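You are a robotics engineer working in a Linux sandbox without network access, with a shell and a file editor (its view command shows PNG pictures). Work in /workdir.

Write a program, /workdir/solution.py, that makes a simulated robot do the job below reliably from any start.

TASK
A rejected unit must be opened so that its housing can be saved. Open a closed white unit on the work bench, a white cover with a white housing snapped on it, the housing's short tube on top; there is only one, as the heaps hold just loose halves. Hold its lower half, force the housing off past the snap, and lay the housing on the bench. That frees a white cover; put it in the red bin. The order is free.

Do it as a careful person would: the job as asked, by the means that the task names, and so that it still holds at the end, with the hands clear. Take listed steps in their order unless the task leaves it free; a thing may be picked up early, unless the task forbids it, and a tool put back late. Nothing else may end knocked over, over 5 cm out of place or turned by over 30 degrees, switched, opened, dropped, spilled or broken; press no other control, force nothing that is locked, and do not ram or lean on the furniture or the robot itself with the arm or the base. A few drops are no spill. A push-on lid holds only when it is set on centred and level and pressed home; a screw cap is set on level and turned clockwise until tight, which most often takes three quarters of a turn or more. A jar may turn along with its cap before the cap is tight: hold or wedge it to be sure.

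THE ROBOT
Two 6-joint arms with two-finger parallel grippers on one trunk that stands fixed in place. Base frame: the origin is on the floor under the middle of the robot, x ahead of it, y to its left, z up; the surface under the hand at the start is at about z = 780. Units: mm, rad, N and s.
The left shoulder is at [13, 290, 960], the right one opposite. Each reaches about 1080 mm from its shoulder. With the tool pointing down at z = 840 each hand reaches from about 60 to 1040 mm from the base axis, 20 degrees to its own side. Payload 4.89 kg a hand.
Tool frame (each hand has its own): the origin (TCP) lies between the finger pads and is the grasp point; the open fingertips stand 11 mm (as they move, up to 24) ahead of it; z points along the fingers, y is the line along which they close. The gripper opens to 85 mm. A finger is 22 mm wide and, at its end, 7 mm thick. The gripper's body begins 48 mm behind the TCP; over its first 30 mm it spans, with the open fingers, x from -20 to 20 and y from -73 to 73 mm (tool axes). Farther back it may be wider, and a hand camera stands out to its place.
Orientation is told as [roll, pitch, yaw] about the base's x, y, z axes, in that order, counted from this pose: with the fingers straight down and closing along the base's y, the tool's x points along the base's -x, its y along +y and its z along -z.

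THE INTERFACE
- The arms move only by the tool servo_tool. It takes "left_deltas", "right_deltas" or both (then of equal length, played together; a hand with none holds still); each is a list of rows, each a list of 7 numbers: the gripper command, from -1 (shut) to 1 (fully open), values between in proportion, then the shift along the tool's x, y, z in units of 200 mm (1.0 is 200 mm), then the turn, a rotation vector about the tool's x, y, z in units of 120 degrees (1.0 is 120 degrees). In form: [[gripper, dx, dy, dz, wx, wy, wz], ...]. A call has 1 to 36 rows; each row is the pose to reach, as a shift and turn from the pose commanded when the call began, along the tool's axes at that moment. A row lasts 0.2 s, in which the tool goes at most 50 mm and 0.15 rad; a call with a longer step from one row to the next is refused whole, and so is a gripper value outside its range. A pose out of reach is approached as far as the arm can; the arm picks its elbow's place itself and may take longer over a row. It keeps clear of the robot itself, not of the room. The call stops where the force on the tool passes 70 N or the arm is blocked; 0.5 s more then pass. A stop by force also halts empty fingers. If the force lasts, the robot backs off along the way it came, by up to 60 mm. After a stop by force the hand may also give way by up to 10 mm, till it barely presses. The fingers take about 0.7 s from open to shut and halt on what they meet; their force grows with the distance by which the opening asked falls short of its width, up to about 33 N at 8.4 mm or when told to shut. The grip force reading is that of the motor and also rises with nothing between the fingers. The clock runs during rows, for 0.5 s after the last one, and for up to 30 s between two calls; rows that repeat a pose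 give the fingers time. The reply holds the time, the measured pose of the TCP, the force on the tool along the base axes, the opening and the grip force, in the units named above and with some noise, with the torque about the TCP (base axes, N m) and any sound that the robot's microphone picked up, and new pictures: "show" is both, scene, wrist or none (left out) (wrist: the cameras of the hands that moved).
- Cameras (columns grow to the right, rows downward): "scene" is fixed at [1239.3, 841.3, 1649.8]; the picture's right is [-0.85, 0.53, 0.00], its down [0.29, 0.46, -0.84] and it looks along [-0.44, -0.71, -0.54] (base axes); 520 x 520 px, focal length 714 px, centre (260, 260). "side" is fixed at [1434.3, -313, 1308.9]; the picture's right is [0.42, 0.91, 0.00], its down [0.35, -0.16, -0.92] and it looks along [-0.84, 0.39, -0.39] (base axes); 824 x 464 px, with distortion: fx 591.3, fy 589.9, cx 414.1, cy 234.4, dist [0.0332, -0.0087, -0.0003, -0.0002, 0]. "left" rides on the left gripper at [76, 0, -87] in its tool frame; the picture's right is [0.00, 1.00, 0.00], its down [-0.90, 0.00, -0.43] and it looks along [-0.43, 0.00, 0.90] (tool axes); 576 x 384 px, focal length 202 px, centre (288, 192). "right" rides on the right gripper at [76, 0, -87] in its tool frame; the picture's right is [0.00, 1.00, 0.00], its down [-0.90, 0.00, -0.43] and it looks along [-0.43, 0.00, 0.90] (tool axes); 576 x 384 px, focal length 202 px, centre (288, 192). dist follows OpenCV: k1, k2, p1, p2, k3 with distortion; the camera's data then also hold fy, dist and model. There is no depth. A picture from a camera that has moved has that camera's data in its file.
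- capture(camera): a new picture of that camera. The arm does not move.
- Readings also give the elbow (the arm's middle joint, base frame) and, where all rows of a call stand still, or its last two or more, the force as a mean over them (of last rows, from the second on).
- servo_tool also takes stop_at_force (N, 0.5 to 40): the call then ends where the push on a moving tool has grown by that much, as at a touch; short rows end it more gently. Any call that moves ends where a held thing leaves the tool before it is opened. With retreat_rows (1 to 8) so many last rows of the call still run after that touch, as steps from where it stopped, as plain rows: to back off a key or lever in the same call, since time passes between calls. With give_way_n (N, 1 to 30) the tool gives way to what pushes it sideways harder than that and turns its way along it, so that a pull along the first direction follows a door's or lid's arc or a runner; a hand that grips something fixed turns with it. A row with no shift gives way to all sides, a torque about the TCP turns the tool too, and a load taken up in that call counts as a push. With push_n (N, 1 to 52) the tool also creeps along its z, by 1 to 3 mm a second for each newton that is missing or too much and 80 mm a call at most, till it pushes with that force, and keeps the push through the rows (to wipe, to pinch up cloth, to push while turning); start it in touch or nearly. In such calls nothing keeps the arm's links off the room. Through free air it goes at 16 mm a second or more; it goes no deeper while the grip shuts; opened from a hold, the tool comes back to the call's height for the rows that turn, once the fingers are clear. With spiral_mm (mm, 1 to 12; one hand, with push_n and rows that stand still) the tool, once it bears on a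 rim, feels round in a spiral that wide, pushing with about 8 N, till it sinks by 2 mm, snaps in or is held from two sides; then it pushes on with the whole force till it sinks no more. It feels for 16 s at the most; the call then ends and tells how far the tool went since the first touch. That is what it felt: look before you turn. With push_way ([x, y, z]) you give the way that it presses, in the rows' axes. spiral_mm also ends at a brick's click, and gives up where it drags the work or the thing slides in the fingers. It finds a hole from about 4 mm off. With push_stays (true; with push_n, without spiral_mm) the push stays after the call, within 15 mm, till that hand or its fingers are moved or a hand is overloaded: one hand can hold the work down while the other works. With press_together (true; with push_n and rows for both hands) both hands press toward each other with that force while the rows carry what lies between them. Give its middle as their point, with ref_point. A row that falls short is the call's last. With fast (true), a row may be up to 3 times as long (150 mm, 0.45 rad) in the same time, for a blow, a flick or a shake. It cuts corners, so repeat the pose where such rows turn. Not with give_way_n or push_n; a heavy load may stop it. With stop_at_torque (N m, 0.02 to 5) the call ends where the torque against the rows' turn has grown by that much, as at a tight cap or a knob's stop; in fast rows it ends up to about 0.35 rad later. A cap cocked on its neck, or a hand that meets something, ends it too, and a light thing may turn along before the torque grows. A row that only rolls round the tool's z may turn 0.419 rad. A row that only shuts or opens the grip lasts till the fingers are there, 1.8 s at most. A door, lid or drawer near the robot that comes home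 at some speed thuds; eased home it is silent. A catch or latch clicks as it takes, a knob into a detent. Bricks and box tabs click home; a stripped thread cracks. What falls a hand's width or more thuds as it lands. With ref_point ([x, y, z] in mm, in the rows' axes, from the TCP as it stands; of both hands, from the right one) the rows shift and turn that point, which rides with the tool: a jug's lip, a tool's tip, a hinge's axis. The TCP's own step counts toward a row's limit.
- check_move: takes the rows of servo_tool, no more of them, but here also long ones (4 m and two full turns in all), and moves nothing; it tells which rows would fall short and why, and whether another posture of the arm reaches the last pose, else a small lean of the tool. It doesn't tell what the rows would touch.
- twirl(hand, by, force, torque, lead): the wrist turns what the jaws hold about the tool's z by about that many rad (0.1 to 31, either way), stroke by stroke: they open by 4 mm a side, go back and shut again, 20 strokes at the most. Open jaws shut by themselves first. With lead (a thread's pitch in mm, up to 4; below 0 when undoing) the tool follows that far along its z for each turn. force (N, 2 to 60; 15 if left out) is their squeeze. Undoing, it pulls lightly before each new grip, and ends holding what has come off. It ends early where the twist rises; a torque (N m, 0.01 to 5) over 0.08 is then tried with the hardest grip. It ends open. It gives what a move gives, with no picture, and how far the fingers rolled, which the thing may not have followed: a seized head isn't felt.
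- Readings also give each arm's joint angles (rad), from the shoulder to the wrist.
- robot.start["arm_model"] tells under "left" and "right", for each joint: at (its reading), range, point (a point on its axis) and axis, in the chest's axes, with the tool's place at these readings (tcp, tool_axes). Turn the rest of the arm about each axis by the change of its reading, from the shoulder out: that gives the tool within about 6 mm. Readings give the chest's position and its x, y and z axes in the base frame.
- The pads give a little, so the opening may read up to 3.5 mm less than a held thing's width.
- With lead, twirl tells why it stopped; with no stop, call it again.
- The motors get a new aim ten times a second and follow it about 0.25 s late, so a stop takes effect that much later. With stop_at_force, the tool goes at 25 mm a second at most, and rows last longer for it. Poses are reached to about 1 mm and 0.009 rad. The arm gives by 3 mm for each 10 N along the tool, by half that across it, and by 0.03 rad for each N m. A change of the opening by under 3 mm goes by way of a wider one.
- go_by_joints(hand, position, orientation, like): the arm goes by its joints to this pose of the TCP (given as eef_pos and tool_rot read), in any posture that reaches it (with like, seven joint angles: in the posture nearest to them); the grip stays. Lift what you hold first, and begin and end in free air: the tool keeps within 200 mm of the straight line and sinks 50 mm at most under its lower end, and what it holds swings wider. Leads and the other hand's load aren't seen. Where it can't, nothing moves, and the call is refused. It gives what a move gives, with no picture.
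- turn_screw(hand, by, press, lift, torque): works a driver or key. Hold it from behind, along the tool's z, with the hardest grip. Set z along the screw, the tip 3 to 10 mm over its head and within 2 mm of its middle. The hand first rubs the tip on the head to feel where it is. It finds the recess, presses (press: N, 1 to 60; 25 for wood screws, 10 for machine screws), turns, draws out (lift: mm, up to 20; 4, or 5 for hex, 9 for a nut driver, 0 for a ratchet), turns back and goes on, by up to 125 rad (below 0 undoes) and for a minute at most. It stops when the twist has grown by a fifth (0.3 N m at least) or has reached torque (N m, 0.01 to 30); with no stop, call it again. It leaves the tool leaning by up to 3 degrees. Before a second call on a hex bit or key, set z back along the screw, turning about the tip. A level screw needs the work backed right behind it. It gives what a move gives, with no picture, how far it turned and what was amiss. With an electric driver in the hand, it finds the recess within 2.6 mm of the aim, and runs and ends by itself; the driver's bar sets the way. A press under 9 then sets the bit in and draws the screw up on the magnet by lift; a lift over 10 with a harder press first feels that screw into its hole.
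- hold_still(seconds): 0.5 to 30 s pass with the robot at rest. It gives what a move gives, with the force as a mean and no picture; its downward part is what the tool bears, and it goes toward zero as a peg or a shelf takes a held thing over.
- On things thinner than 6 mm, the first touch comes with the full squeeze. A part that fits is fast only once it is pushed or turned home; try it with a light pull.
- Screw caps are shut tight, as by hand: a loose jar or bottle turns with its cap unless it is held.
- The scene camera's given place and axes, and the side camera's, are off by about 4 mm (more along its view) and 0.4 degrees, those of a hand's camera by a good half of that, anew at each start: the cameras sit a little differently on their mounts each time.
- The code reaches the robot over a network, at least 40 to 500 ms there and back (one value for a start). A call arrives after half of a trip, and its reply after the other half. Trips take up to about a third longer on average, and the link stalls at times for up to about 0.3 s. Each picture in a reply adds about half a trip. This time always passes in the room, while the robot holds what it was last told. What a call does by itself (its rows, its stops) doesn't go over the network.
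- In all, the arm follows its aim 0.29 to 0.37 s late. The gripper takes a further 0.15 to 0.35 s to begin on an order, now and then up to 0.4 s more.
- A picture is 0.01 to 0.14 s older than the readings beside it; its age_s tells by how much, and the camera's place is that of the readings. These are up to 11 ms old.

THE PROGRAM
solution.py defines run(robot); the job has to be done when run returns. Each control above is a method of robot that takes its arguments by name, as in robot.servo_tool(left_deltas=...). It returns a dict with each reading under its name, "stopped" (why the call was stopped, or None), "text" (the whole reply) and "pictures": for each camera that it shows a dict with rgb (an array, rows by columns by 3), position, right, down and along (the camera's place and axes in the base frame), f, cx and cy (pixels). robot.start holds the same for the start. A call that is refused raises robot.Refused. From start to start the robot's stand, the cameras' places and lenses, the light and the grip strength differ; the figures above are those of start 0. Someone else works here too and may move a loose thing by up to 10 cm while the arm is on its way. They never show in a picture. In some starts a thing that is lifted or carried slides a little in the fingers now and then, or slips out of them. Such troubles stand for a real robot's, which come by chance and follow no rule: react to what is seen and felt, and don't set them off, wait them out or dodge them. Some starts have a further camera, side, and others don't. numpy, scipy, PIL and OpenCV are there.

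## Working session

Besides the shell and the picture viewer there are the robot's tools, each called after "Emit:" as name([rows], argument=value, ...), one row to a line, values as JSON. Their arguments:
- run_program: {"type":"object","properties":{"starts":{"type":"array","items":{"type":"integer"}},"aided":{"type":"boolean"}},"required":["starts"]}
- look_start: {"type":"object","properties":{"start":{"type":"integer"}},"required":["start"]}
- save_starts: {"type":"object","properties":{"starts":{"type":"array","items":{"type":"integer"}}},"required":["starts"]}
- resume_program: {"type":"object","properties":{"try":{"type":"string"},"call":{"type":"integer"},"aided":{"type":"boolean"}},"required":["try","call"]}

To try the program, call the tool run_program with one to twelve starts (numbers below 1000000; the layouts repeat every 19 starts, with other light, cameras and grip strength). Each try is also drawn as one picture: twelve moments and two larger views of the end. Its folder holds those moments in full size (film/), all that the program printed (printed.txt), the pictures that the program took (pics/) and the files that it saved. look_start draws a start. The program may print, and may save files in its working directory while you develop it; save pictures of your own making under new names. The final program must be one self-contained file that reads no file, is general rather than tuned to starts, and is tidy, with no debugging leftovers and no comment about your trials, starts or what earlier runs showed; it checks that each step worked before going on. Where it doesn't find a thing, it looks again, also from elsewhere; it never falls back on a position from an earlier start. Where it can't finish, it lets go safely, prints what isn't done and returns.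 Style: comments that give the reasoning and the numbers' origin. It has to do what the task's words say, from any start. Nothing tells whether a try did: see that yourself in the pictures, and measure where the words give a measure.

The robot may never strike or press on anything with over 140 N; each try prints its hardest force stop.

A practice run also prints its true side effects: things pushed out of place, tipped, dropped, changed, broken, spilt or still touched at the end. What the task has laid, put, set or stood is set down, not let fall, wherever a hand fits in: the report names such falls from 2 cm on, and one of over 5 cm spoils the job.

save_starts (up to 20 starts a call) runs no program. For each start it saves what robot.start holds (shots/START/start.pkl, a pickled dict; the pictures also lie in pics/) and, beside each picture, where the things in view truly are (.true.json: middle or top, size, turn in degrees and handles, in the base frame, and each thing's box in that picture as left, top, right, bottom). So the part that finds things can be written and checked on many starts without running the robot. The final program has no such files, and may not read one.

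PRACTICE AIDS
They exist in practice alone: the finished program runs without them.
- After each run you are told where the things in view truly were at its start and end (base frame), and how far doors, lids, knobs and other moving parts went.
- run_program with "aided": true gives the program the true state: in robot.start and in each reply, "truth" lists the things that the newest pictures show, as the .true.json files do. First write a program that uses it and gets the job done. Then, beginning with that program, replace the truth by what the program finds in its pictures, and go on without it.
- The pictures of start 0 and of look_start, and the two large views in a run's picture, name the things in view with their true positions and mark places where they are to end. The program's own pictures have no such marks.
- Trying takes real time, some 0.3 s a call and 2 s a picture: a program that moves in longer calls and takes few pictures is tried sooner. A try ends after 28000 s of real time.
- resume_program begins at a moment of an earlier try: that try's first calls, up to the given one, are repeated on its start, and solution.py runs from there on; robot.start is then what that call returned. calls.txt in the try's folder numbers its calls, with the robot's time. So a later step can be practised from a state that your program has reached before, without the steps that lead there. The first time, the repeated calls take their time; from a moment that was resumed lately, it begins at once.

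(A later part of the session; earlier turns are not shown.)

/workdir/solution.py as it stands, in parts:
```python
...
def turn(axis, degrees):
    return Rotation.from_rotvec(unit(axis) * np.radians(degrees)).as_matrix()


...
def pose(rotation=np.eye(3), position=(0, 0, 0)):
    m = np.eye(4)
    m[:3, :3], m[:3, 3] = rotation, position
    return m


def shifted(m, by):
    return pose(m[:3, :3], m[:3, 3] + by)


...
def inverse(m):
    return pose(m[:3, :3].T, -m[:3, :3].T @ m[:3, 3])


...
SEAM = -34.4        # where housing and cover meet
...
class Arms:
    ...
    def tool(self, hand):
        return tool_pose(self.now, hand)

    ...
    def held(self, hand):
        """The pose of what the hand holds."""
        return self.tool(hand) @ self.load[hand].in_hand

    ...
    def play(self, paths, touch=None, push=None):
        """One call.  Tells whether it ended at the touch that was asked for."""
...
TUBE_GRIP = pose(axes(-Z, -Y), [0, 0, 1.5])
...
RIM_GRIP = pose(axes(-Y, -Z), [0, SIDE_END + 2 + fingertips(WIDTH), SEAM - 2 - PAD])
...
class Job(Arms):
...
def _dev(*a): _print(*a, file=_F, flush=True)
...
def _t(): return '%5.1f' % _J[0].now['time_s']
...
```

```bash
cd /workdir; sed -n 160,285p dev/p6_job.py; cat dev/tail.py
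```

```text
        # has little shape, and a wrong pose of it may score as much.
        seen = score > (MATCH if load.shape is COVER else 0.25)
        if seen:
            load.in_hand = inverse(tool) @ at
        return seen

    # ------------------------------------------------------------ picking up and setting down

    def tube_grasp(self, at):
        """The grasp on the tube.  A wrist at its limit may take it a little turned."""
        for spin in (0, -15, 15):
            grasp = at @ TUBE_GRIP @ pose(turn(Z, spin))
            if self.reaches("right", grasp):
                return grasp
        raise Setback("the tube is out of reach")

    def flats_grasp(self, at):
        """The grasp on a cover that lies on the bench, or None if there is no room
        for it: upright, across the flat sides and clear of the boss, the tips
        just off the bench.  Only with its camera over the round end will the
        hand fit into the bin."""
        x, y, _ = apply(at, [0, SIDE_END + 5 + PAD, SOLE])
        for spin in (0, -7, 7, -13, 13):    # the wrist misses 20 degrees of the circle
            grasp = pose(turn(Z, spin) @ axes(-Z, at[:3, 1]), [x, y, BENCH + 0.5 + fingertips(WIDTH)])
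            room = room_by_bin(apply(inverse(self.bin) @ grasp, hand_points(WIDTH + 16)))
            if room > 8 and self.reaches("left", grasp):
                return grasp
        return None

    def hover(self, shape, hand, at):
        """Look down on the part, and follow it till it is where it was last seen."""
        for _ in range(4):
            if shape is COVER:      # with the fingers above the bin's walls
                place = np.r_[apply(at, [0, 0, SOLE])[:2], BENCH + BIN_TOP[2] + 25]
                goals = [pose(turn(Z, spin) @ axes(-Z, at[:3, 1]), place) for spin in (0, -20, 20)]
                self.go(left=next((goal for goal in goals if self.reaches(hand, goal)), goals[0]))
            else:
                self.go(right=self.tube_grasp(at) @ pose(position=-70 * Z))
            before, at = at, self.find_again(shape, hand, at)
            distance, spin = gap(before, at)
            if distance < 12 and spin < 10:
                break
        return at

    def pick_up(self, shape, hand):
        """Find the part and lift it; the opening tells whether the fingers have
        it.  On their way down they clear the tube by 11 mm a side, the cover by 8."""
        width, wide_open = (WIDTH, WIDTH + 16) if shape is COVER else (TUBE, TUBE + 22)
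        for laden in list(self.load):
            self.set_down(laden)
        self.fingers(hand, 85)
        at = self.find(shape, hand)
        self.stand_back([h for h in HANDS if h != hand and self.tool(h)[2, 3] < HIGH - 30])
        self.fingers(hand, wide_open)
        at = self.hover(shape, hand, at)
        grasp = self.flats_grasp(at) if shape is COVER else self.tube_grasp(at)
        if grasp is None:
            self.drag_clear(at)
            raise Setback("there was no room to take the cover; it has been slid into the open")
        try:
            self.go(**{hand: grasp @ pose(position=-45 * Z)})
            self.creep(hand, grasp, slack=4)
            if abs(self.fingers(hand, 0) - width) > 2:
                raise Setback(f"the fingers missed the {shape.name}")
        except Setback:
            self.fingers(hand, wide_open)
            self.draw_back(hand, 70)
            if shape is COVER and self.map.read(self.map.room(), apply(at, shape.middle)[:2]) < 75:
                self.drag_clear(self.hover(shape, hand, at))
            raise
        self.load[hand] = Load(shape, inverse(self.tool(hand)) @ at, self.opening(hand))
        self.lost.pop(shape, None)
        self.go(step=15.0, **{hand: shifted(self.tool(hand), 30 * Z)})

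    def drag_clear(self, at):
        """Slide a cover that lies too close to something into the open.  The shut
        fingers lean that way, so that their leading edge hooks into its hole."""
        hole = apply(at, [0, 0, SEAM if at[2, 2] > 0 else SOLE])
        way = self.map.way_out(apply(at, COVER.middle)[:2], 110)
        hooks = []
        for veer, camera in grid([0, -25, 25, -50, 50], [1, -1]):
            ahead = turn(Z, veer) @ unit(way)
            rotation = axes(-Z - 0.45 * ahead, camera * ahead)
            hook = pose(rotation, hole + 2 * ahead - rotation @ [camera * PAD, 0, fingertips(0)])
            room = room_by_bin(apply(inverse(self.bin) @ hook, hand_points(0)))
            if self.reaches("left", shifted(hook, 100 * Z), hook):
                hooks.append((min(room, 15) - 0.05 * abs(veer) - camera, hook))
        if not hooks:
            raise Setback("the cover is out of reach")
        hook = max(hooks, key=lambda h: h[0])[1]
        self.fingers("left", 0)
        self.go(left=shifted(hook, 125 * Z))
        self.go(step=20.0, left=shifted(hook, 30 * Z))
        try:
            touched = self.go(step=2.0, touch=3.0, left=shifted(hook, (BENCH - 4 - hole[2]) * Z))
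            if touched and self.tool("left")[2, 3] < hook[2, 3] + 12:   # higher, it is on something else
                self.lost[COVER] = hole + way
                self.go(step=5.0, push=4.0, left=shifted(self.tool("left"), way))
        finally:
            self.rise("left", BENCH + 150)

    def lowest(self, hand):
        """The height of the held part's lowest point."""
        return apply(self.held(hand), self.load[hand].shape.points)[:, 2].min()

    def lower_onto(self, hand, level):
        """Lower the held part by feel, and press it down lightly so that it
        stands when it is let go.  Tells whether that is within 15 mm of the
        level: the part may have slid unseen, or a finger may land first."""
        def with_part_at(height):
            return {hand: shifted(self.tool(hand), (height - self.lowest(hand)) * Z)}

        if self.lowest(hand) > level + 35 and self.go(step=10.0, touch=5.0, **with_part_at(level + 25)):
            return False
        if not self.go(step=3.0, touch=3.0, **with_part_at(level - 15)):
            return False
        self.play({hand: [self.tool(hand)] * 5}, push=3.0)
        return self.lowest(hand) < level + 15

    def set_down(self, hand, y=None):
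        """Set the held part on a clear place of the bench, near the given y or
        else just below, and draw the hand away.  Returns the part's pose."""
        shape = self.load[hand].shape
        near = apply(self.held(hand), shape.middle)[:2]
        near[1] = near[1] if y is None else y
        for place in self.lost.values():


# ======== development logging only
import pickle as _pk, time as _tm
np.set_printoptions(precision=1, suppress=True, linewidth=200)
_LOG = []; _J = []
_print = print; _F = open('dev.txt', 'w')
def _dev(*a): _print(*a, file=_F, flush=True)
def print(*a): _print(*a); _dev(_t(), '>>', *a)
def _t(): return '%5.1f' % _J[0].now['time_s']
def _wrap(obj, name, fmt):
    f = getattr(obj, name) if not isinstance(obj, dict) else obj[name]
    def g(*a, **k):
        r = f(*a, **k)
        try: s = fmt(r, *a, **k)
        except Exception as e: s = 'fmt ' + repr(e)
        if s: _dev(_t(), name, s)
        return r
    if isinstance(obj, dict): obj[name] = g
    else: setattr(obj, name, g)
_init = Job.__init__
def _i(self, robot): _init(self, robot); _J.append(self)
Job.__init__ = _i
def _look(self, hand):
    c = self.robot.capture(camera=hand)
    r = {**{k: v for k, v in self.now.items() if k not in ('pictures', 'text', 'arm_model')}, 'pictures': c['pictures'], 'truth': c.get('truth')}
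    v = View(r, hand, self.load); v.k = len(_LOG); _LOG.append({'reply': r, 'cam': hand, 'load': {h: (l.shape.name, l.in_hand) for h, l in self.load.items()}, 'fits': []}); return v
Arms.look = _look
def _s(r, shape, views, *a, **k):
    for v in views: _LOG[v.k]['fits'].append((shape.name, r[0], r[1]))
    return f"{shape.name} v{[v.k for v in views]} {r[1]:.2f} {r[0][:3,3]} n{100*r[0][:3,2]} u{100*r[0][:3,0]}"
_wrap(globals(), 'search', lambda r, *a, **k: _s(r, *a, **k) if r[1] > 0.33 else (_s(r, *a, **k), '')[1])
_wrap(globals(), "find_bin", lambda r, views, *a: f"v{[v.k for v in views]} " + ('None' if r is None else f"{r[:2,3]} {np.degrees(np.arctan2(r[1,0], r[0,0])):.1f}"))
_wrap(globals(), 'white_in_bin', lambda r, *a: str(r))
def _ch(r, s, hand, cams):
    m = s.load[hand].in_hand @ (TUBE_GRIP if hand == 'right' else RIM_GRIP)
    return f"{hand} {r} off {m[:3,3]} rot {np.degrees(Rotation.from_matrix(m[:3,:3]).as_rotvec())}"
_wrap(Job, 'check_hold', _ch)
_wrap(Arms, 'fingers', lambda r, s, h, w: f"{h} {r}" if not w else '')
_pc = Job.pinch_cover
def _pc2(self, at):
    r = _pc(self, at); _dev(_t(), 'miss %.1f' % ((inverse(at) @ r)[2, 3]), 'tcp', (inverse(r) @ self.tool('left'))[:3, 3]); return r
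Job.pinch_cover = _pc2
_wrap(Job, 'lower_onto', lambda r, s, h, l: f"{h} {r} {s.lowest(h) - l:.1f}")
_wrap(Job, 'plan_bin', lambda r, s: f"{r[1][:3,3]} {r[2][:3,3]} z{100*r[1][:3,2]} x{100*r[1][:3,0]}")
_wrap(Job, 'flats_grasp', lambda r, s, at: 'None' if r is None else f"{r[:3,3]} z{100*r[:3,2]}")
_pl = Arms.play
def _pl2(self, paths, touch=None, push=None):
    try: r = _pl(self, paths, touch, push)
    except Slip: _dev(_t(), 'lost', {k.name: v for k, v in self.lost.items()}, self.now['stopped']); raise
    if r and (_VERB or any('drag_clear' == f.name for f in __import__('traceback').extract_stack())): _dev(_t(), 'touch', [self.tool(h)[:3, 3] for h in paths], [self.now[h + '_ft_force'] for h in paths])
    if push: _dev(_t(), 'pushed', self.tool('left')[:3, 3], self.now['left_ft_force'])
    if self.now['time_s'] > 1500: raise SystemExit
    return r
Arms.play = _pl2; _VERB = False
_wrap(Job, 'drag_clear', lambda r, s, at: f"{at[:3,3]} -> {s.lost[COVER]}")
_wrap(Job, 'hover', lambda r, s, sh, h, at: f'{sh.name} {apply(r, sh.middle)} n{100*r[:3,2]} u{100*r[:3,0]}')
_wrap(Job, 'pull', lambda r, s, at: f"pop {s.heard_pop}")
_run = run
def run(robot):
    try: _run(robot)
    finally:
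        _dev('time', _t()); _pk.dump(_LOG, open('log.pkl', 'wb'))
_wrap(globals(), 'fit_leaning', lambda r, v, b: f"{r[1]:.2f} {apply(inverse(b) @ r[0], COVER.middle)} n{100*r[0][:3,2]} top {apply(inverse(b) @ r[0], COVER.points)[:,2].max():.0f}")
_pl4 = Arms.play
def _pl5(self, paths, touch=None, push=None):
    try: return _pl4(self, paths, touch, push)
    finally:
        if any('pull' == f.name for f in __import__('traceback').extract_stack()):
            n = self.now
            _dev(_t(), ' step', 'R', np.array(n.get('right_mean force', n['right_ft_force'])), 'L', np.array(n.get('left_mean force', n['left_ft_force'])), 'T', 100 * np.array(n['left_wrist_torque']), 'open', n['left_opening'], n['right_opening'], 'grip', n['left_grip_force'], 'd', self.tool('right')[:3, 3] - self.tool('left')[:3, 3], n.get('heard'))
        elif 'would' in str(self.now.get('text')) or 'short' in str(self.now.get('text')): _dev(_t(), 'TEXT', self.now['text'][:300].replace('\n', ' '))
Arms.play = _pl5
```

```bash
cd /workdir; cat dev/p1_geo.py dev/p2_shape.py
```

```text
"""Open the rejected unit: save its housing, put its cover in the red bin.

The right hand lifts the unit by the housing's tube and tips it by 45 degrees,
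low over a clear part of the bench.  The left hand pinches the cover's rim from
the side and the right hand draws the housing off.  The housing is laid on the
bench and the cover is set down on the floor of the bin.

The parts are located by fitting their edges in the hand cameras' pictures.
Units are mm, N and degrees; a pose is a 4 x 4 matrix in the base frame.
"""
import collections
import copy
import itertools

import cv2
import numpy as np
from scipy import ndimage, optimize
from scipy.spatial.transform import Rotation

X, Y, Z = np.eye(3)
BENCH = 780.0                       # height of the bench top, as given
SHOULDER = 290.0                    # y of the left shoulder, as given
REACH = 1040.0                      # of a hand that points down, as given
DOWN = np.diag([-1.0, 1.0, -1.0])   # tool axes at roll = pitch = yaw = 0
HANDS = ("left", "right")


class Setback(Exception):
    """A step didn't work.  The job goes on from the state that it left."""


class Slip(Setback):
    """A part has fallen out of the fingers."""


# ---------------------------------------------------------------- geometry

def unit(v):
    v = np.asarray(v, float)
    return v / np.maximum(np.linalg.norm(v, axis=-1, keepdims=True), 1e-9)


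def turn(axis, degrees):
    return Rotation.from_rotvec(unit(axis) * np.radians(degrees)).as_matrix()


def angle(a, b):
    """Degrees between two directions."""
    return np.degrees(np.arccos(np.clip(unit(a) @ unit(b), -1, 1)))


def axes(z, x):
    """Axes with the given z, and with x as near the given one as can be."""
    z = unit(z)
    y = unit(np.cross(z, x))
    return np.column_stack([np.cross(y, z), y, z])


def pose(rotation=np.eye(3), position=(0, 0, 0)):
    m = np.eye(4)
    m[:3, :3], m[:3, 3] = rotation, position
    return m


def shifted(m, by):
    return pose(m[:3, :3], m[:3, 3] + by)


def apply(m, points):
    return np.asarray(points, float) @ m[:3, :3].T + m[:3, 3]


def inverse(m):
    return pose(m[:3, :3].T, -m[:3, :3].T @ m[:3, 3])


def heading(m):
    """Degrees by which its x is turned about the vertical."""
    return np.degrees(np.arctan2(m[1, 0], m[0, 0]))


def gap(a, b):
    """Distance and angle between two poses."""
    spin = Rotation.from_matrix(a[:3, :3].T @ b[:3, :3]).magnitude()
    return np.linalg.norm(a[:3, 3] - b[:3, 3]), np.degrees(spin)


def grid(*ranges):
    return np.array(list(itertools.product(*ranges)), float)


# ---------------------------------------------------------------- the parts
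# Part frame: the origin is the middle of the tube's mouth, z points out of the
# tube, y toward the body's round end, x across its two flat sides.  The sizes
# were triangulated from close pictures of the parts.

WIDTH = 64.0        # across the flat sides, alike for housing and cover
TUBE = 25.4         # the opening of fingers that hold the tube
DECK = -25.5        # the housing's top face
SEAM = -34.4        # where housing and cover meet
SOLE = -40.6        # the cover's underside: its rim is only 6 mm high
SIDE_END = -10.8    # y at which a screw boss ends the free part of one flat side
BOSSES = [(-35.7, -34.4), (-35.7, -13.7), (-24.3, 25.7), (35.4, -44.6),
          (35.4, -39.0), (27.9, 21.9)]
CUP = (19.4, 28.8)  # a shallow cup on the housing, beside the tube
CUP_BOSSES = [(10.2, 40.6), (26.4, 41.2), (33.4, 24.2)]
PINS = [(-20.8, -32.4, -53.2), (20.4, -32.4, -53.2), (-20.5, 2.8, -53.2),
        (11.5, 19.3, -46.8)]    # under the cover: x, y, and z of the tip


def circle(centre, radius):
    a = np.linspace(0, 2 * np.pi, max(8, int(2.5 * radius)), endpoint=False)
    return np.asarray(centre) + radius * np.column_stack([np.cos(a), np.sin(a)])


def body_outline(inset=0.0):
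    """A half circle, two flat sides and a wavy end, which may be set in."""
    a = np.linspace(0, np.pi, 41)
    r = WIDTH / 2
    x = np.linspace(-r, r, 27)
    y = np.interp(x, [-32, -28, -22, -15, -8, 0, 15, 21, 26, 32],
                  [-35.5, -39.5, -42.3, -44.2, -45.2, -45.6, -45.2, -46, -47.6, -49.7]) + inset
    return np.vstack([r * np.column_stack([np.cos(a), np.sin(a)]),
                      np.linspace([-r, 0], [-r, y[0]], 15)[1:-1],
                      np.column_stack([x, y]),
                      np.linspace([r, y[-1]], [r, 0], 21)[1:-1]])


def peg(centre, radius, low, high, top_radius=None):
    foot = circle(centre, radius)
    return foot, centre + (foot - centre) * (top_radius or radius) / radius, low, high


class Shape:
    """A part as a union of upright blocks (lower outline, upper outline, low,
    high) less some hollows, with points along the edges that a camera may see."""

    CELL = 0.5
    CORNER = np.array([-45.0, -56.0, -58.0])
    CELLS = np.array([180, 210, 124])

    def __init__(self, name, blocks, hollows, rests):
        self.name = name
        self.rests = unit(rests)    # the ways it can lie: 'up' in the part frame
        self.solid = np.zeros(self.CELLS[::-1], np.uint8)
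        edges = []
        for sign, group in ((1, blocks), (-1, hollows)):
            for lower, upper, low, high in group:
                self._fill(lower, upper, low, high, sign > 0)
                edges += self._edges(lower, upper, low, high, sign)
        self.points, self.along, self.outward, self.before, self.after = (
            np.concatenate(e) for e in zip(*edges))
        self.box = np.array([self.points.min(0) - 6, self.points.max(0) + 6])
        self.middle = self.box.mean(0)

    def _fill(self, lower, upper, low, high, value):
        for k in range(self.CELLS[2]):
            t = (self.CORNER[2] + k * self.CELL - low) / (high - low)
            if 0 <= t <= 1:
                cells = (lower + t * (upper - lower) - self.CORNER[:2]) / self.CELL
                cv2.fillPoly(self.solid[k], [np.round(cells).astype(np.int32)], int(value))

    @staticmethod
    def _edges(lower, upper, low, high, sign):
        """Rims always show as edges.  An upright line shows only where the wall
        turns away from the eye, so the normals before and after it are kept."""
        n = len(lower)
        foot, head = np.c_[lower, np.full(n, low)], np.c_[upper, np.full(n, high)]
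        never = np.zeros((n, 3))
        edges = []
        for rim, up in ((foot, -Z), (head, Z)):
            along = unit(np.roll(rim, -1, 0) - np.roll(rim, 1, 0))
            edges.append((rim, along, sign * np.cross(along, Z) + up, never, never))
        if sign > 0:
            after = np.cross(unit(np.roll(foot, -1, 0) - foot), Z)
            before = np.roll(after, 1, 0)
            for z in np.arange(low + 1.5, high - 1, 2.5):
                line = foot + (head - foot) * (z - low) / (high - low)
                edges.append((line, unit(head - foot), unit(before + after), before, after))
        return edges

    def seen_from(self, eye):
        """Indices of the edge points in sight from a place in the part frame."""
        rays = unit(eye - self.points)
        keep = np.flatnonzero((rays * self.before).sum(1) * (rays * self.after).sum(1) <= 0)
        first = self.points[keep] + 0.9 * self.outward[keep]
        reach = np.r_[0:12:1.0, 12:90:2.0]
        cells = (first[:, None] + rays[keep, None] * reach[:, None] - self.CORNER) / self.CELL
        i, j, k = np.clip(np.round(cells).astype(int), 0, self.CELLS - 1).transpose(2, 0, 1)
        return keep[~self.solid[k, j, i].any(1)]

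    def resting(self, up, yaw, xy):
        """Its pose lying on the bench, with its middle over xy."""
        rotation = turn(Z, yaw) @ axes(up, X).T
        x, y, _ = rotation @ self.middle
        return pose(rotation, [xy[0] - x, xy[1] - y, BENCH - (self.points @ up).min()])


def make_shapes():
    def bosses(low, high):
        return [peg(b, 2.7, low, high) for b in BOSSES]

    def slot(x):
        side = np.linspace(-26.4, -20.4, 4)
        ring = np.vstack([np.c_[np.full(4, x + 0.9), side], np.c_[np.full(4, x - 0.9), side[::-1]]])
        return ring, ring, DECK - 1, DECK

    top = [(body_outline(), body_outline(0.5), SEAM, DECK),
           peg((0, 0), 13.0, DECK, 0, 12.3), peg(CUP, 13.0, -28.0, -19.8)]
    top += [peg(b, 2.5, -26.5, -19.8) for b in CUP_BOSSES]
    top_hollows = [peg((0, 0), 10.5, DECK, 0), peg(CUP, 11.4, -24.0, -19.8), slot(-29.4), slot(29.2)]
    bottom = [(body_outline(11.0), body_outline(), SOLE, SEAM)]     # chamfered at the wavy end
    bottom += [peg((x, y), 1.2, z, SOLE, 2.0) for x, y, z in PINS]
    hole = [peg((0, 0), 9.6, SOLE, SEAM)]
    on_pins = (-0.137, -0.165, 0.977)   # on two long pins and the short one
    return (Shape("unit", top + bottom + bosses(-37.2, -30.8), top_hollows + hole, [on_pins]),
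            Shape("housing", top + bosses(SEAM, -30.8), top_hollows, [Z]),
            Shape("cover", bottom + bosses(-37.2, SEAM), hole, [on_pins, -Z]))


UNIT, HOUSING, COVER = make_shapes()
```

```bash
cd /workdir; cut -c1-220 runs/033_start110/dev.txt | head -150
```

```text
  3.6 search unit v[0, 1] 0.51 [ 544.4 -142.7  830.4] n[10.6 15.7 98.2] u[ 99.4  -0.3 -10.7]
 17.2 search unit v[2] 0.64 [ 548.2 -143.2  832.9] n[13.9 14.1 98. ] u[ 99.   -0.5 -13.9]
 17.2 search unit v[2] 0.64 [ 547.4 -142.9  833. ] n[11.4 15.2 98.2] u[ 99.3  -0.7 -11.4]
 17.2 hover unit [ 544.2 -149.2  805. ] n[13.9 14.1 98. ] u[ 99.   -0.5 -13.9]
 29.6 fingers right 25.6
 42.6 search unit v[3, 4] 0.47 [528.4 -11.5 872.1] n[  0.5 -68.3  73. ] u[100.    0.5  -0.1]
 42.6 check_hold right True off [-0.7 -0.  -0. ] rot [-0.1  1.9 -0.1]
 66.0 fingers left 64.1
 66.0 miss 0.6 tcp [  0.1   8.9 -47.6]
 67.6  step R [ 1.9  4.1 -4. ] L [-1.7 -4.1  3.7] T [-1. -4.  0.] open 64.1 25.6 grip 20.6 d [  0.3 -40.9  29.6] None
 69.3  step R [ 2.   7.6 -6.4] L [-2.1 -8.   6.3] T [-9. -4.  0.] open 64.1 25.6 grip 20.9 d [  0.1 -41.2  29.8] None
 70.9  step R [  2.7   9.8 -10.8] L [-3.  -9.3 10.4] T [-17.   3. -10.] open 64.1 25.6 grip 20.9 d [ -0.1 -41.5  30.4] None
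 72.5  step R [  2.5   8.7 -11.7] L [-2.6 -8.8 11.6] T [-23.  -1.  -5.] open 64.1 25.6 grip 20.2 d [ -0.2 -44.8  31.6] None
 74.2  step R [ 1.1 -1.3 -5. ] L [-0.9  1.4  4.9] T [-12.  -2.  -6.] open 64.1 25.6 grip 20.5 d [ -0.1 -44.6  31.4] None
 77.1 >> Setback: the snap didn't give
 86.2 search unit v[5, 6] 0.44 [510.5  -8.8 865.6] n[ -1.6 -76.8  64. ] u[100.   -0.7   1.7]
 86.2 check_hold right True off [-0.9  0.2  3.3] rot [ 0.6 -3.1 -0.7]
108.3 fingers left 64.2
108.3 miss 2.1 tcp [ -0.3   8.9 -46.9]
109.9  step R [ 1.5  4.  -2.8] L [-1.4 -4.   2.7] T [ 3. -1. -1.] open 64.2 25.6 grip 20.4 d [ -0.3 -44.9  24.9] None
111.6  step R [ 2.1  7.7 -6.6] L [-2.1 -8.1  6.1] T [-7.  2.  1.] open 64.2 25.6 grip 20.5 d [ -0.5 -45.1  24.6] None
113.2  step R [ 2.5 11.5 -9.8] L [ -2.6 -11.4   9.9] T [-18.   0.   2.] open 64.2 25.6 grip 21.6 d [ -0.8 -46.5  25.7] None
114.9  step R [ 0.9 10.6 -8.9] L [ -0.7 -10.6   8.2] T [-15.   4.  -1.] open 64.2 25.6 grip 20.6 d [ -0.6 -50.2  27.8] None
116.7  step R [-1.3 -3.9 -3.1] L [1.5 2.9 2.3] T [-7.  1.  2.] open 64.2 25.6 grip 20.7 d [ -0.2 -49.7  28.4] None
119.6 >> Setback: the snap didn't give
128.8 search unit v[7, 8] 0.51 [500.   -9.6 863.9] n[ -0.1 -71.4  70. ] u[100.    0.    0.1]
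128.8 check_hold right True off [-0.5  0.1  8.3] rot [ 0.7 -3.6 -0.7]
152.0 fingers left 64.0
152.0 miss 1.4 tcp [  0.2   7.4 -46.1]
153.7  step R [ 1.6  3.2 -4.3] L [-1.8 -2.9  3.8] T [ 1.  5. -2.] open 64.0 25.6 grip 20.7 d [  0.2 -44.1  33.3] None
155.3  step R [ 1.9  8.3 -6.8] L [-2.3 -8.1  6.5] T [-10.   5.  -2.] open 64.0 25.6 grip 20.6 d [  0.1 -44.8  33. ] None
157.0  step R [ 2.5  9.6 -9.7] L [-2.5 -9.9  9.4] T [-11.   1.  -6.] open 64.0 25.6 grip 21.3 d [ -0.2 -46.7  33.2] None
158.6  step R [  1.8   9.1 -10.2] L [-1.6 -9.1  9.7] T [-17.   0.  -7.] open 64.0 25.6 grip 21.1 d [ -0.3 -50.3  36.3] None
160.5  step R [ 1.  -2.6 -1.6] L [-1.3  3.2  1.1] T [-8. -8. -4.] open 64.0 25.6 grip 21.0 d [ -0.5 -49.9  36.7] None
162.3 >> Setback: the snap didn't give
171.4 search unit v[9, 10] 0.53 [500.1 -10.2 864.1] n[ -1.7 -74.4  66.8] u[100.   -0.6   1.9]
171.4 check_hold right True off [ 0.3  0.5 12.7] rot [ 1.7 -6.6 -1.2]
193.1 fingers left 63.8
193.1 miss 1.1 tcp [ -0.2   8.9 -46. ]
194.7  step R [-0.3  3.2 -2.8] L [ 0.9 -3.3  2.3] T [-4.  3.  2.] open 63.8 25.6 grip 20.7 d [  0.5 -49.4  34.6] None
196.4  step R [ 0.7  8.4 -6.6] L [-0.5 -8.3  6.4] T [-10.  -2.  -3.] open 63.8 25.6 grip 20.6 d [  0.2 -49.5  34.7] None
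198.0  step R [ 1.6  9.6 -9.4] L [-1.6 -9.4  9.1] T [-16.  -4.   0.] open 63.8 25.6 grip 20.7 d [ -0.2 -52.7  36.6] None
199.7  step R [-1.  -0.2 -2.5] L [2.  1.2 2.2] T [-8. -2.  3.] open 63.8 25.6 grip 20.4 d [ -0.1 -52.4  36.6] None
201.7 >> Setback: the snap didn't give
210.8 search unit v[11, 12] 0.53 [500.8  -8.8 866.6] n[ -0.4 -73.   68.4] u[100.   -0.1   0.6]
210.8 check_hold right True off [ 0.9  0.1 15.9] rot [ 1.9 -8.4 -1.2]
222.4 search unit v[13] 0.65 [501.5 -10.6 867.1] n[  1.4 -73.6  67.7] u[100.    1.2  -0.8]
222.4 check_hold right True off [ 1.9 -0.6 14.4] rot [ 0.8 -8.8 -1.2]
232.1 pushed [ 439.6  229.8 1132.6] [-0.6, 0.5, 0.3]
232.1 lower_onto right True 0.5
238.4 >> Setback: the unit sits badly in the fingers; taking it afresh
246.9 search unit v[14, 15] 0.51 [500.   12.9 830.2] n[ 9.9 13.8 98.5] u[ 99.5   2.1 -10.3]
257.2 search unit v[16] 0.64 [503.8  12.4 832.9] n[14.1 15.  97.9] u[ 98.9   1.4 -14.5]
257.2 search unit v[16] 0.65 [502.9  12.8 833. ] n[11.4 15.8 98.1] u[ 99.3   1.3 -11.8]
257.2 hover unit [499.6   6.4 804.9] n[11.4 15.8 98.1] u[ 99.3   1.3 -11.8]
269.4 fingers right 25.5
282.3 search unit v[17, 18] 0.49 [505.3 -11.3 867.9] n[  0.3 -69.9  71.5] u[100.    0.4  -0.1]
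282.3 check_hold right True off [-0.9  0.1  0. ] rot [-0.1  1.1  0.1]
302.6 fingers left 64.0
302.6 miss 0.7 tcp [  0.3  10.1 -45.4]
304.2  step R [ 0.6  3.9 -3.2] L [-0.2 -3.7  2.8] T [ 1.  4. -1.] open 64.0 25.5 grip 20.8 d [  0.4 -40.3  26.3] None
305.9  step R [ 1.5  8.2 -6. ] L [-1.1 -8.4  6.1] T [-4. -1. -1.] open 64.0 25.5 grip 21.0 d [  0.2 -40.6  26.4] None
307.5  step R [ 3.4 11.2 -9.2] L [ -3.2 -10.9   9. ] T [-14.   0.  -4.] open 64.0 25.5 grip 21.2 d [ -0.3 -41.6  26.6] None
309.1  step R [  3.3  10.3 -11.1] L [ -3.3 -10.3  10.2] T [-21.  -2.  -3.] open 64.0 25.5 grip 21.2 d [ -0.2 -45.7  29.1] None
311.0  step R [-2.8 -4.4 -2.2] L [4.1 4.7 2.4] T [-6.  4. 11.] open 64.0 25.5 grip 20.8 d [  0.3 -45.3  28.9] None
313.7 >> Setback: the snap didn't give
322.9 search unit v[19, 20] 0.46 [504.   -7.9 864.5] n[ -1.5 -76.9  63.9] u[100.   -0.4   1.8]
322.9 check_hold right True off [-0.1  0.   5.2] rot [ 0.7 -4.3 -0.6]
346.0 fingers left 64.1
346.0 miss 2.1 tcp [  0.    9.1 -45. ]
347.7  step R [ 1.8  4.9 -4.1] L [-2.  -4.6  3.7] T [2. 6. 1.] open 64.1 25.5 grip 20.8 d [ -0.4 -44.5  25.8] None
349.3  step R [ 4.   7.6 -6. ] L [-3.6 -7.7  6.3] T [-9.  2. -2.] open 64.1 25.5 grip 20.8 d [ -0.6 -44.4  25.8] None
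351.0  step R [ 3.9 10.9 -8.7] L [ -3.6 -11.2   8.6] T [-15.   7.  -8.] open 64.1 25.5 grip 20.9 d [ -0.8 -45.4  25.7] None
352.6  step R [ 3.1 10.9 -9.4] L [ -3.4 -11.    9.3] T [-16.   2.  -3.] open 64.1 25.5 grip 20.4 d [ -0.9 -49.4  28. ] None
354.5  step R [-3.2 -2.  -1.9] L [2.  1.6 1.6] T [-7.  8.  0.] open 64.1 25.5 grip 20.8 d [ -0.4 -49.   28.3] None
356.3 >> Setback: the snap didn't give
365.4 search unit v[21, 22] 0.51 [504.1 -10.7 865.5] n[ -1.4 -72.   69.4] u[100.   -0.6   1.4]
365.4 check_hold right True off [0.3 0.2 8.8] rot [ 1.4 -5.5 -0.9]
388.3 fingers left 64.1
388.3 miss 1.4 tcp [  0.1   9.6 -44.5]
389.9  step R [ 2.1  3.3 -2.7] L [-1.7 -2.8  2.2] T [-2. -1. -5.] open 64.1 25.5 grip 20.6 d [ -0.2 -45.   31.9] None
391.6  step R [ 2.6  8.  -7. ] L [-2.4 -8.2  6.5] T [-10.   0.   0.] open 64.1 25.5 grip 21.1 d [ -0.4 -45.   31.9] None
393.2  step R [  2.5   9.9 -10.5] L [ -2.5 -10.2  10.4] T [-20.   6.   1.] open 64.1 25.5 grip 20.0 d [ -0.5 -46.1  32. ] None
394.9  step R [ 2.1  9.1 -8.8] L [-2.  -8.9  8.8] T [-13.  -1.  -5.] open 64.1 25.5 grip 21.3 d [ -0.6 -50.2  35.8] None
396.7  step R [-0.8 -3.1 -0.6] L [ 1.   4.  -1.4] T [ 0. -3.  3.] open 64.1 25.5 grip 20.6 d [ -0.4 -50.1  36. ] None
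398.8 >> Setback: the snap didn't give
407.8 search unit v[23, 24] 0.54 [505.9  -7.6 861.9] n[ -1.7 -72.7  68.7] u[100.   -0.2   2.2]
407.8 check_hold right True off [ 0.4  0.2 15. ] rot [ 2.  -6.9 -1.5]
419.6 search unit v[25] 0.66 [505.7  -8.2 863. ] n[ -3.4 -70.8  70.6] u[99.9 -2.   2.8]
419.6 check_hold right True off [ 0.1  0.6 13.8] rot [ 3.  -5.4 -1. ]
429.5 pushed [ 441.4  231.3 1130.6] [-0.2, 0.1, 0.0]
429.5 lower_onto right True -0.1
435.5 >> Setback: the unit sits badly in the fingers; taking it afresh
444.0 search unit v[26, 27] 0.52 [508.2  11.5 830.5] n[10.6 13.9 98.5] u[ 99.4  -0.9 -10.6]
454.2 search unit v[28] 0.63 [511.9  11.3 833.2] n[13.5 13.9 98.1] u[ 99.1  -1.3 -13.5]
454.2 search unit v[28] 0.64 [511.4  11.4 832.6] n[12.6 14.3 98.2] u[ 99.2  -1.2 -12.6]
454.2 hover unit [507.7   5.3 804.7] n[12.6 14.3 98.2] u[ 99.2  -1.2 -12.6]
466.6 fingers right 25.5
479.6 search unit v[29, 30] 0.48 [504.7 -11.6 866.5] n[  0.6 -68.8  72.6] u[100.    0.3  -0.5]
479.6 check_hold right True off [-0.7 -0.2 -0.2] rot [-0.4  1.6  0.1]
501.4 fingers left 64.0
501.4 miss 1.2 tcp [  0.4   9.1 -42.9]
503.1  step R [-0.2  3.1 -3. ] L [ 0.6 -3.2  2.6] T [0. 4. 8.] open 64.0 25.5 grip 21.4 d [  0.3 -37.3  24.9] None
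504.8  step R [ 2.5  7.6 -6.7] L [-2.6 -7.8  6.5] T [-4.  1. -8.] open 64.0 25.5 grip 21.1 d [  0.  -37.2  25.1] None
506.4  step R [  2.3  10.7 -10.4] L [ -2.3 -11.3   9.8] T [-16.  -4.  -5.] open 64.0 25.5 grip 20.5 d [  0.  -39.7  25.9] None
508.1  step R [-0.7  0.4 -5.3] L [ 0.7 -0.1  5.3] T [-14.  -4.   5.] open 64.0 25.5 grip 20.6 d [  0.1 -39.4  25.4] None
510.9 >> Setback: the snap didn't give
514.8 search unit v[31] 0.65 [505.4 -30.7 884.6] n[  0.4 -72.8  68.6] u[100.    0.8   0.2]
514.8 check_hold right True off [ 1.3 -0.1 -0.8] rot [-0.3 -1.6 -0.4]
524.6 pushed [504.  109.9 853.4] [-0.2, 0.6, -0.5]
524.6 lower_onto right True 0.9
538.2 >> Not done: opening the unit, laying the housing on the bench, putting the cover in the red bin
time 538.2
```

```bash
cd /workdir; for s in 31 46 50 106 107 108 109 111 112 113 114; do echo "== $s"; grep -E ' step|miss|>>|check_hold right' runs/033_start$s/dev.txt | cut -c1-150 | sed 's/L \[[^]]*\] //' | head -60; done
```

```text
== 31
 33.8 check_hold right True off [-0.9 -0.6  1.2] rot [-0.   1.8 -0.2]
 51.3 miss -0.4 tcp [  0.1   8.7 -47.3]
 52.6  step R [ 3.   2.7 -4.2] T [  0.  -1. -12.] open 63.9 25.7 grip 22.8 d [  0.  -41.5  30.3] None
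 53.8  step R [ 2.5  7.3 -7.4] T [-10.   2.  -5.] open 63.9 25.7 grip 23.1 d [ -0.1 -41.5  30. ] None
 55.0  step R [  3.3  10.4 -10.8] T [-18.   1.  -5.] open 63.9 25.7 grip 22.9 d [ -0.1 -42.4  30.6] None
 56.3  step R [  3.8  10.  -12.3] T [-22.  -2.  -5.] open 63.9 25.7 grip 23.3 d [ -0.2 -45.8  32.1] None
 57.7  step R [ 0.5 -0.8 -5.3] T [-15.  -8.   9.] open 63.9 25.7 grip 22.7 d [ -0.3 -45.6  32.1] None
 60.0 >> Setback: the snap didn't give
 67.2 check_hold right True off [-0.1  0.3  4. ] rot [ 1.4 -2.5 -0.4]
 84.1 miss 0.7 tcp [  0.6   8.9 -46.5]
 85.3  step R [ 2.9  2.9 -3.2] T [-5.  8. -5.] open 64.3 25.7 grip 22.6 d [ -0.4 -45.5  27.7] None
 86.5  step R [ 3.9  6.7 -6.9] T [-7. 10. -3.] open 64.3 25.7 grip 23.2 d [ -0.5 -45.5  28. ] None
 87.8  step R [  4.9  11.3 -10.3] T [-17.   4.  -8.] open 64.3 25.7 grip 22.5 d [ -1.1 -46.3  28.3] None
 89.0  step R [-0.   0.3 -0.8] T [ 0.  0. -1.] open 64.3 25.7 grip 22.5 d [ -2.3 -57.3  37.9] pop
 92.1 check_hold right True off [1.8 0.1 4.1] rot [ 1.3 -5.3 -0.9]
149.3 >> Done: housing on the bench, cover in the red bin.
== 46
 36.8 check_hold right True off [-2.4 -1.6 -0.7] rot [ 0.9  2.  -1.7]
 53.2 miss 1.1 tcp [ -0.6   9.2 -47.4]
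 54.5  step R [ 4.4  3.2 -4.8] T [-5.  1. -1.] open 64.2 25.7 grip 20.9 d [ -0.3 -41.4  27.3] None
 55.8  step R [ 5.4  8.8 -7.2] T [-13.   2.  -8.] open 64.2 25.7 grip 20.8 d [ -0.8 -41.7  27.3] None
 57.2  step R [ 6.  10.1 -9.6] T [-15.   1.  -5.] open 64.2 25.7 grip 20.6 d [ -0.7 -42.8  27.5] None
 58.5  step R [ 0.7  1.1 -1.8] T [ 0. -1. -1.] open 64.2 25.7 grip 21.0 d [ -3.  -53.2  37.5] pop
 61.8 check_hold right True off [ 2.1 -1.6 -2.5] rot [ 0.8 -3.6 -2.1]
 92.3 >> Setback: the cover slipped out of the left hand
105.3 >> Done: housing on the bench, cover in the red bin.
== 50
 41.8 check_hold right True off [-3.2  0.3  5.3] rot [4.2 3.5 2.6]
 45.8 check_hold right True off [-2.8  0.1  5.9] rot [4.8 2.2 3.3]
 70.4 >> Setback: the fingers missed the cover's flat sides
 79.3 check_hold right True off [-3.1 -1.4  6.3] rot [2.9 2.2 2.9]
102.0 miss 5.9 tcp [ -0.8   9.6 -45.1]
103.6  step R [ 5.3  1.7 -5.3] T [-4.  5. -6.] open 64.4 25.6 grip 35.7 d [  3.2 -44.   24.8] None
105.1  step R [ 5.   6.5 -8.9] T [-8.  6. -3.] open 64.4 25.6 grip 35.4 d [  3.2 -43.7  24.8] None
106.7  step R [  5.5  10.1 -11.7] T [-17.   3. -10.] open 64.0 25.6 grip 35.7 d [  3.2 -43.9  24.9] None
108.2  step R [-0.   0.2 -0. ] T [-1.  0.  1.] open 64.4 25.6 grip 35.6 d [  2.3 -54.6  36.4] pop
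111.9 check_hold right True off [-1.4  0.4  3.6] rot [-0.4  0.7 -0.4]
179.3 >> Done: housing on the bench, cover in the red bin.
== 106
 35.7 check_hold right True off [-3.8  2.6  5.6] rot [ 1.5  1.1 -0.8]
 55.0 miss 5.9 tcp [  0.7   9.7 -47.8]
 56.5  step R [-1.7  2.5 -3.6] T [0. 5. 6.] open 63.8 25.4 grip 24.2 d [ -0.2 -44.7  26.9] None
 58.0  step R [-0.5  6.7 -8.5] T [-8.  9.  1.] open 63.8 25.4 grip 24.3 d [ -0.4 -44.8  26.5] None
 59.5  step R [  0.5  10.3 -12.1] T [-20.   6.   5.] open 63.8 25.4 grip 24.1 d [ -0.3 -44.9  26.7] None
 61.0  step R [ 0.4 -0.3  0.2] T [-2.  1. -1.] open 63.8 25.4 grip 23.4 d [  1.5 -54.8  38.2] pop
 64.6 check_hold right True off [-0.6  3.3  0.9] rot [-1.4 -0.6 -2. ]
129.5 >> Done: housing on the bench, cover in the red bin.
== 107
 35.1 check_hold right True off [-0.4  2.1  2.2] rot [ 0.9  1.6 -0.5]
 54.5 miss 1.9 tcp [  0.6  10.4 -47.7]
 55.9  step R [-2.1  1.8 -5.2] T [-11.   5.   4.] open 64.0 25.6 grip 23.0 d [  0.  -43.   29.1] None
 57.3  step R [-2.   7.2 -7.9] T [-4.  7.  4.] open 64.0 25.6 grip 22.8 d [  0.1 -43.   29.3] None
 58.7  step R [ 0.   1.2 -1.2] T [ 2. -1.  3.] open 64.0 25.6 grip 22.6 d [  2.6 -51.   39.3] pop
 62.1 check_hold right True off [-0.9  2.1  2.3] rot [-1.   1.1 -1.3]
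125.2 >> Done: housing on the bench, cover in the red bin.
== 108
 36.5 check_hold right True off [-1.9 -1.4  2.2] rot [-1.1  1.6 -0.9]
 56.1 miss 2.4 tcp [ -0.1   9.3 -48.1]
 57.4  step R [ 3.5  2.6 -3.6] T [ -6.   1. -12.] open 63.9 25.5 grip 20.8 d [  0.1 -42.9  28.9] None
 58.8  step R [ 4.1  7.3 -7. ] T [-10.  -5. -12.] open 63.9 25.5 grip 20.8 d [  0.2 -43.   29.1] None
 60.2  step R [ 0.7  1.1 -1.6] T [-1.  2.  2.] open 63.9 25.5 grip 21.0 d [ -0.9 -50.7  37.8] pop
 63.6 check_hold right True off [-2.2 -2.6  3.7] rot [-0.8  1.8 -1.4]
125.4 >> Done: housing on the bench, cover in the red bin.
== 109
 35.8 check_hold right True off [-1.6 -0.5  2.3] rot [-0.1  0.2  0. ]
 56.6 miss 2.0 tcp [ -0.4   8.8 -47.6]
 58.0  step R [ 0.6  3.2 -3.7] T [ 2.  4. -2.] open 63.9 25.5 grip 38.5 d [ -0.6 -42.4  28.6] None
 59.4  step R [ 0.6  7.5 -6.6] T [3. 4. 1.] open 63.9 25.5 grip 38.4 d [ -0.5 -42.5  28.5] None
 60.8  step R [  3.1  12.3 -10.8] T [ -7.  10. -14.] open 63.9 25.5 grip 38.2 d [ -0.4 -42.6  28.4] None
 62.3  step R [-0.  -0.1 -0.2] T [ 1. -1. -2.] open 63.9 25.5 grip 38.1 d [ -0.3 -53.5  39.9] pop
 65.8 check_hold right True off [-0.6 -1.   2. ] rot [-0.1 -0.3  0. ]
129.7 >> Done: housing on the bench, cover in the red bin.
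== 111
 38.8 check_hold right True off [ 0.6  1.4 20. ] rot [  1.7 -17.9  -1.9]
 49.6 check_hold right True off [ 2.4  0.8 20.5] rot [ -0.8 -20.3  -2.6]
 65.2 >> Setback: the unit sits badly in the fingers; taking it afresh
110.0 check_hold right True off [-2.2  1.   4.7] rot [ 1.1  0.7 -0.1]
131.7 miss 3.8 tcp [  0.4   9.  -47.2]
133.2  step R [ 1.2  4.1 -4.2] T [ 2. -1.  0.] open 64.0 25.7 grip 39.6 d [  0.1 -42.4  28.4] None
134.7  step R [ 2.8  7.1 -8.8] T [-4. -1.  0.] open 64.0 25.7 grip 38.7 d [  0.1 -42.4  28.8] None
136.1  step R [ 0.5  2.  -2.3] T [1. 2. 1.] open 64.0 25.7 grip 39.4 d [ -0.7 -50.3  36.7] pop
137.6  step R [ 0.2 -0.1 -0.1] T [ 1. -1. -1.] open 64.0 25.7 grip 38.9 d [  0.1 -53.4  38.8] None
141.2 check_hold right True off [-1.1  1.2  3.4] rot [-0.2 -0.2 -0.7]
208.3 >> Done: housing on the bench, cover in the red bin.
== 112
 35.4 check_hold right True off [-2.8 -1.2  2.2] rot [ 1.7  1.9 -1.8]
 54.2 miss 2.2 tcp [ -1.4   9.1 -47.7]
 55.6  step R [ 4.2  3.8 -4. ] T [ 0. -1. -1.] open 64.3 25.5 grip 25.6 d [ -0.5 -42.9  28.1] None
 57.0  step R [ 6.1  7.8 -7.5] T [-4. -2. -2.] open 64.3 25.5 grip 25.0 d [ -0.6 -42.9  27.9] None
 58.4  step R [ 0.3  0.6 -1.1] T [5. 0. 1.] open 64.3 25.5 grip 25.7 d [ -2.9 -51.1  36.5] pop
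 61.7 check_hold right True off [-0.8 -2.1  0.9] rot [ 1.3  0.7 -1.3]
 87.8 >> Setback: the cover slipped out of the left hand
131.0 >> Setback: the cover slipped out of the left hand
145.8 >> Done: housing on the bench, cover in the red bin.
== 113
 34.7 check_hold right True off [-2.4  1.6  5.8] rot [1.3 0.4 0.4]
 53.0 miss 4.6 tcp [ -0.1   9.  -47.4]
 54.3  step R [-2.1  3.  -3.7] T [-2.  6.  4.] open 64.1 25.8 grip 20.8 d [ -0.2 -43.8  27.8] None
 55.6  step R [-1.5  7.7 -7. ] T [-11.   5.   9.] open 64.1 25.8 grip 20.7 d [ -0.5 -43.4  28.2] None
 57.0  step R [-2.3 10.9 -9.2] T [-17.  -1.   7.] open 64.1 25.8 grip 20.7 d [  0.  -43.9  28.2] None
 58.3  step R [-0.1 10.5 -9.5] T [-14.   0.   2.] open 64.1 25.8 grip 20.7 d [  0.  -48.1  31.6] None
 59.8  step R [-2.7 -1.5 -1.3] T [-8. -8. -3.] open 64.1 25.8 grip 20.4 d [  0.  -47.7  31.2] None
 61.5 >> Setback: the snap didn't give
 69.1 check_hold right True off [-2.2  1.9 10.7] rot [ 1.1 -0.5  0.6]
 86.2 miss 5.3 tcp [  0.9   9.7 -46.5]
 87.5  step R [ 0.4  3.2 -4.6] T [-4.  4. -2.] open 64.0 25.8 grip 20.7 d [  1.  -47.6  29.3] None
 88.8  step R [ 1.   7.9 -7.6] T [-10.   1.  -1.] open 64.0 25.8 grip 20.8 d [  1.2 -47.3  29.2] None
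 90.1  step R [  0.6  11.5 -11.4] T [-20.   0.   1.] open 64.0 25.8 grip 20.7 d [  0.8 -47.9  29.4] None
 91.4  step R [ 1.2  9.7 -9.7] T [-18.  -6.  -4.] open 64.0 25.8 grip 20.3 d [  1.1 -51.9  33.8] None
 92.9  step R [-0.9 -2.9  1. ] T [-4. -3. -2.] open 64.0 25.8 grip 20.7 d [  1.1 -51.8  33.7] None
 94.5 >> Setback: the snap didn't give
101.8 check_hold right True off [-2.   1.5 17.1] rot [ 1.  -0.9  0.6]
111.5 check_hold right True off [-2.3  2.2 17.4] rot [ 0.8 -0.9  0.7]
125.7 >> Setback: the unit sits badly in the fingers; taking it afresh
162.3 check_hold right True off [-2.2  1.8  6.1] rot [1.1 0.1 1. ]
181.6 miss 4.4 tcp [  0.7   9.9 -46.5]
182.9  step R [-1.3  3.5 -3.1] T [-2.  1.  7.] open 64.0 25.7 grip 20.0 d [ -0.4 -44.3  27. ] None
184.2  step R [-0.2  8.1 -7.8] T [-14.   6.  -2.] open 64.0 25.7 grip 21.0 d [ -0.4 -44.2  27.2] None
185.5  step R [ -1.2  11.8 -11.9] T [-24.   4.  -1.] open 64.0 25.7 grip 20.1 d [ -0.5 -44.2  27.5] None
186.8  step R [ -0.    9.4 -10.4] T [-22.  -4.  -4.] open 64.0 25.7 grip 20.6 d [ -0.5 -48.2  31.4] None
188.4  step R [-4.3 -2.2  1.2] T [ -4. -10.  -1.] open 64.0 25.7 grip 20.7 d [ -0.1 -48.   31.4] None
190.7 >> Setback: the snap didn't give
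198.5 check_hold right True off [-2.4  1.7 11.3] rot [1.  0.3 0.9]
213.2 miss 5.1 tcp [ -0.1  10.3 -45.9]
214.6  step R [-3.2  4.5 -2.4] T [1. 2. 9.] open 64.0 25.7 grip 20.4 d [  1.6 -47.3  29.4] None
215.9  step R [-1.3  8.2 -6.5] T [-10.   0.   3.] open 64.0 25.7 grip 21.0 d [  1.6 -47.5  29.3] None
217.2  step R [  0.6  12.3 -11.3] T [-20.  -1.   1.] open 64.0 25.7 grip 20.4 d [  1.  -47.8  29.9] None
218.5  step R [-1.  10.6 -9.1] T [-18.   6.   2.] open 64.0 25.7 grip 20.5 d [  1.1 -52.5  33.2] None
220.0  step R [-2.7 -4.   0.1] T [-3. -6.  3.] open 64.0 25.7 grip 20.4 d [  1.7 -52.   33.4] None
222.6 >> Setback: the snap didn't give
230.0 check_hold right True off [-2.1  1.7 17.8] rot [ 1.1 -0.9  0.8]
239.7 check_hold right True off [-2.5  2.4 17.7] rot [ 0.9 -1.   0.9]
253.6 >> Setback: the unit sits badly in the fingers; taking it afresh
289.4 check_hold right True off [-7.5  0.3 18.1] rot [ 2.  -9.4 -2.4]
298.8 check_hold right True off [-3.7  0.6 24.7] rot [  0.3 -19.   -2.6]
313.4 >> Setback: the unit sits badly in the fingers; taking it afresh
354.4 check_hold right True off [-2.1  1.1  6.2] rot [ 0.3  0.4 -1.1]
372.1 miss 5.1 tcp [  0.7   9.3 -46.5]
373.4  step R [ 0.7  3.1 -3.1] T [-1.  1.  1.] open 64.0 25.6 grip 20.8 d [  0.2 -42.4  27.2] None
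374.8  step R [ 1.3  7.2 -7.6] T [-9.  4.  1.] open 64.0 25.6 grip 20.5 d [  0.4 -42.6  27.8] None
376.1  step R [  1.2  11.2 -11.4] T [-19.   7.  -1.] open 64.0 25.6 grip 21.0 d [  0.4 -42.5  27.5] None
377.4  step R [-0.1 -0.2 -0.1] T [ 1. -1. -5.] open 64.0 25.6 grip 20.8 d [  1.4 -53.2  38.8] pop
381.3 >> Setback: the cover slipped out of the left hand
381.3 check_hold right True off [-2.4  2.1  6.1] rot [ 0.2  0.2 -1.3]
448.1 >> Setback: the cover slipped out of the left hand
460.3 >> Done: housing on the bench, cover in the red bin.
== 114
 36.1 check_hold right True off [-2.5  1.6  5.8] rot [2.  1.6 0.1]
 53.9 miss 5.3 tcp [  0.2   9.2 -47.5]
 55.3  step R [-0.6  4.  -3.8] T [2. 7. 7.] open 63.7 25.9 grip 30.7 d [ -0.2 -43.   28.4] None
 56.7  step R [ 1.1  7.9 -6.9] T [-3.  5.  4.] open 63.7 25.9 grip 30.2 d [ -0.6 -43.1  28.5] None
 58.0  step R [  2.4  11.  -10.7] T [-10.   6.   6.] open 63.7 25.9 grip 30.7 d [ -0.6 -42.8  28.6] None
 59.4  step R [ 0.1  0.2 -0.4] T [-1. -1.  0.] open 63.7 25.9 grip 30.5 d [ -0.7 -53.5  40.2] pop
 62.8 check_hold right True off [-0.4  2.3  0.1] rot [-0.7 -0.5 -1.2]
 90.2 >> Setback: the cover slipped out of the left hand
129.0 >> Setback: the cover slipped out of the left hand
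143.3 >> Done: housing on the bench, cover in the red bin.
```

```bash
cd /workdir; cat dev/mk.sh; cat > dev/exp1.py <<'EOF'


def _pull(self, n):
    at = self.held("left")
    def log(tag):
        s = self.now
        R = at[:3, :3].T
        rel = inverse(self.tool("left") @ inverse(RIM_GRIP)) @ self.tool("right") @ inverse(TUBE_GRIP)
        _dev(_t(), tag, 'F', R @ s['right_mean force'], 'TR', 100 * R @ s['right_wrist_torque'], 'TL', 100 * R @ s['left_wrist_torque'],
             'rel', rel[:3, 3], np.degrees(Rotation.from_matrix(rel[:3, :3]).as_rotvec()), s['left_opening'], s['right_opening'], s['left_grip_force'], s['right_grip_force'], s.get('heard'))
    for k in range(2):
        self.play({"right": [shifted(self.tool("right"), 4 * n)] * 3}); log('pull')
    for k in range(14):
        if self.heard_pop: break
        hinge = at @ pose(position=[0, 0, SEAM])
        f = -n @ self.now["right_mean force"]
        goal = shifted(hinge @ pose(turn(Y, 1.0)) @ inverse(hinge) @ self.tool("right"), np.clip((10 - f) * 0.7, -1, 2) * n)
        self.play({"right": [goal] * 3}); log('peel')
    raise SystemExit
Job.pull = _pull
EOF
dev/mk.sh tail exp1; tail -5 solution.py
```

```text
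#!/bin/bash
cd /workdir
{ cat dev/p1_geo.py dev/p2_shape.py dev/p3_see.py dev/p4_room.py dev/p5_arms.py dev/p6_job.py; for f in "$@"; do cat dev/$f.py; done; } > solution.py
python -c "import solution" && wc -l solution.py
1373 solution.py
        f = -n @ self.now["right_mean force"]
        goal = shifted(hinge @ pose(turn(Y, 1.0)) @ inverse(hinge) @ self.tool("right"), np.clip((10 - f) * 0.7, -1, 2) * n)
        self.play({"right": [goal] * 3}); log('peel')
    raise SystemExit
Job.pull = _pull
```

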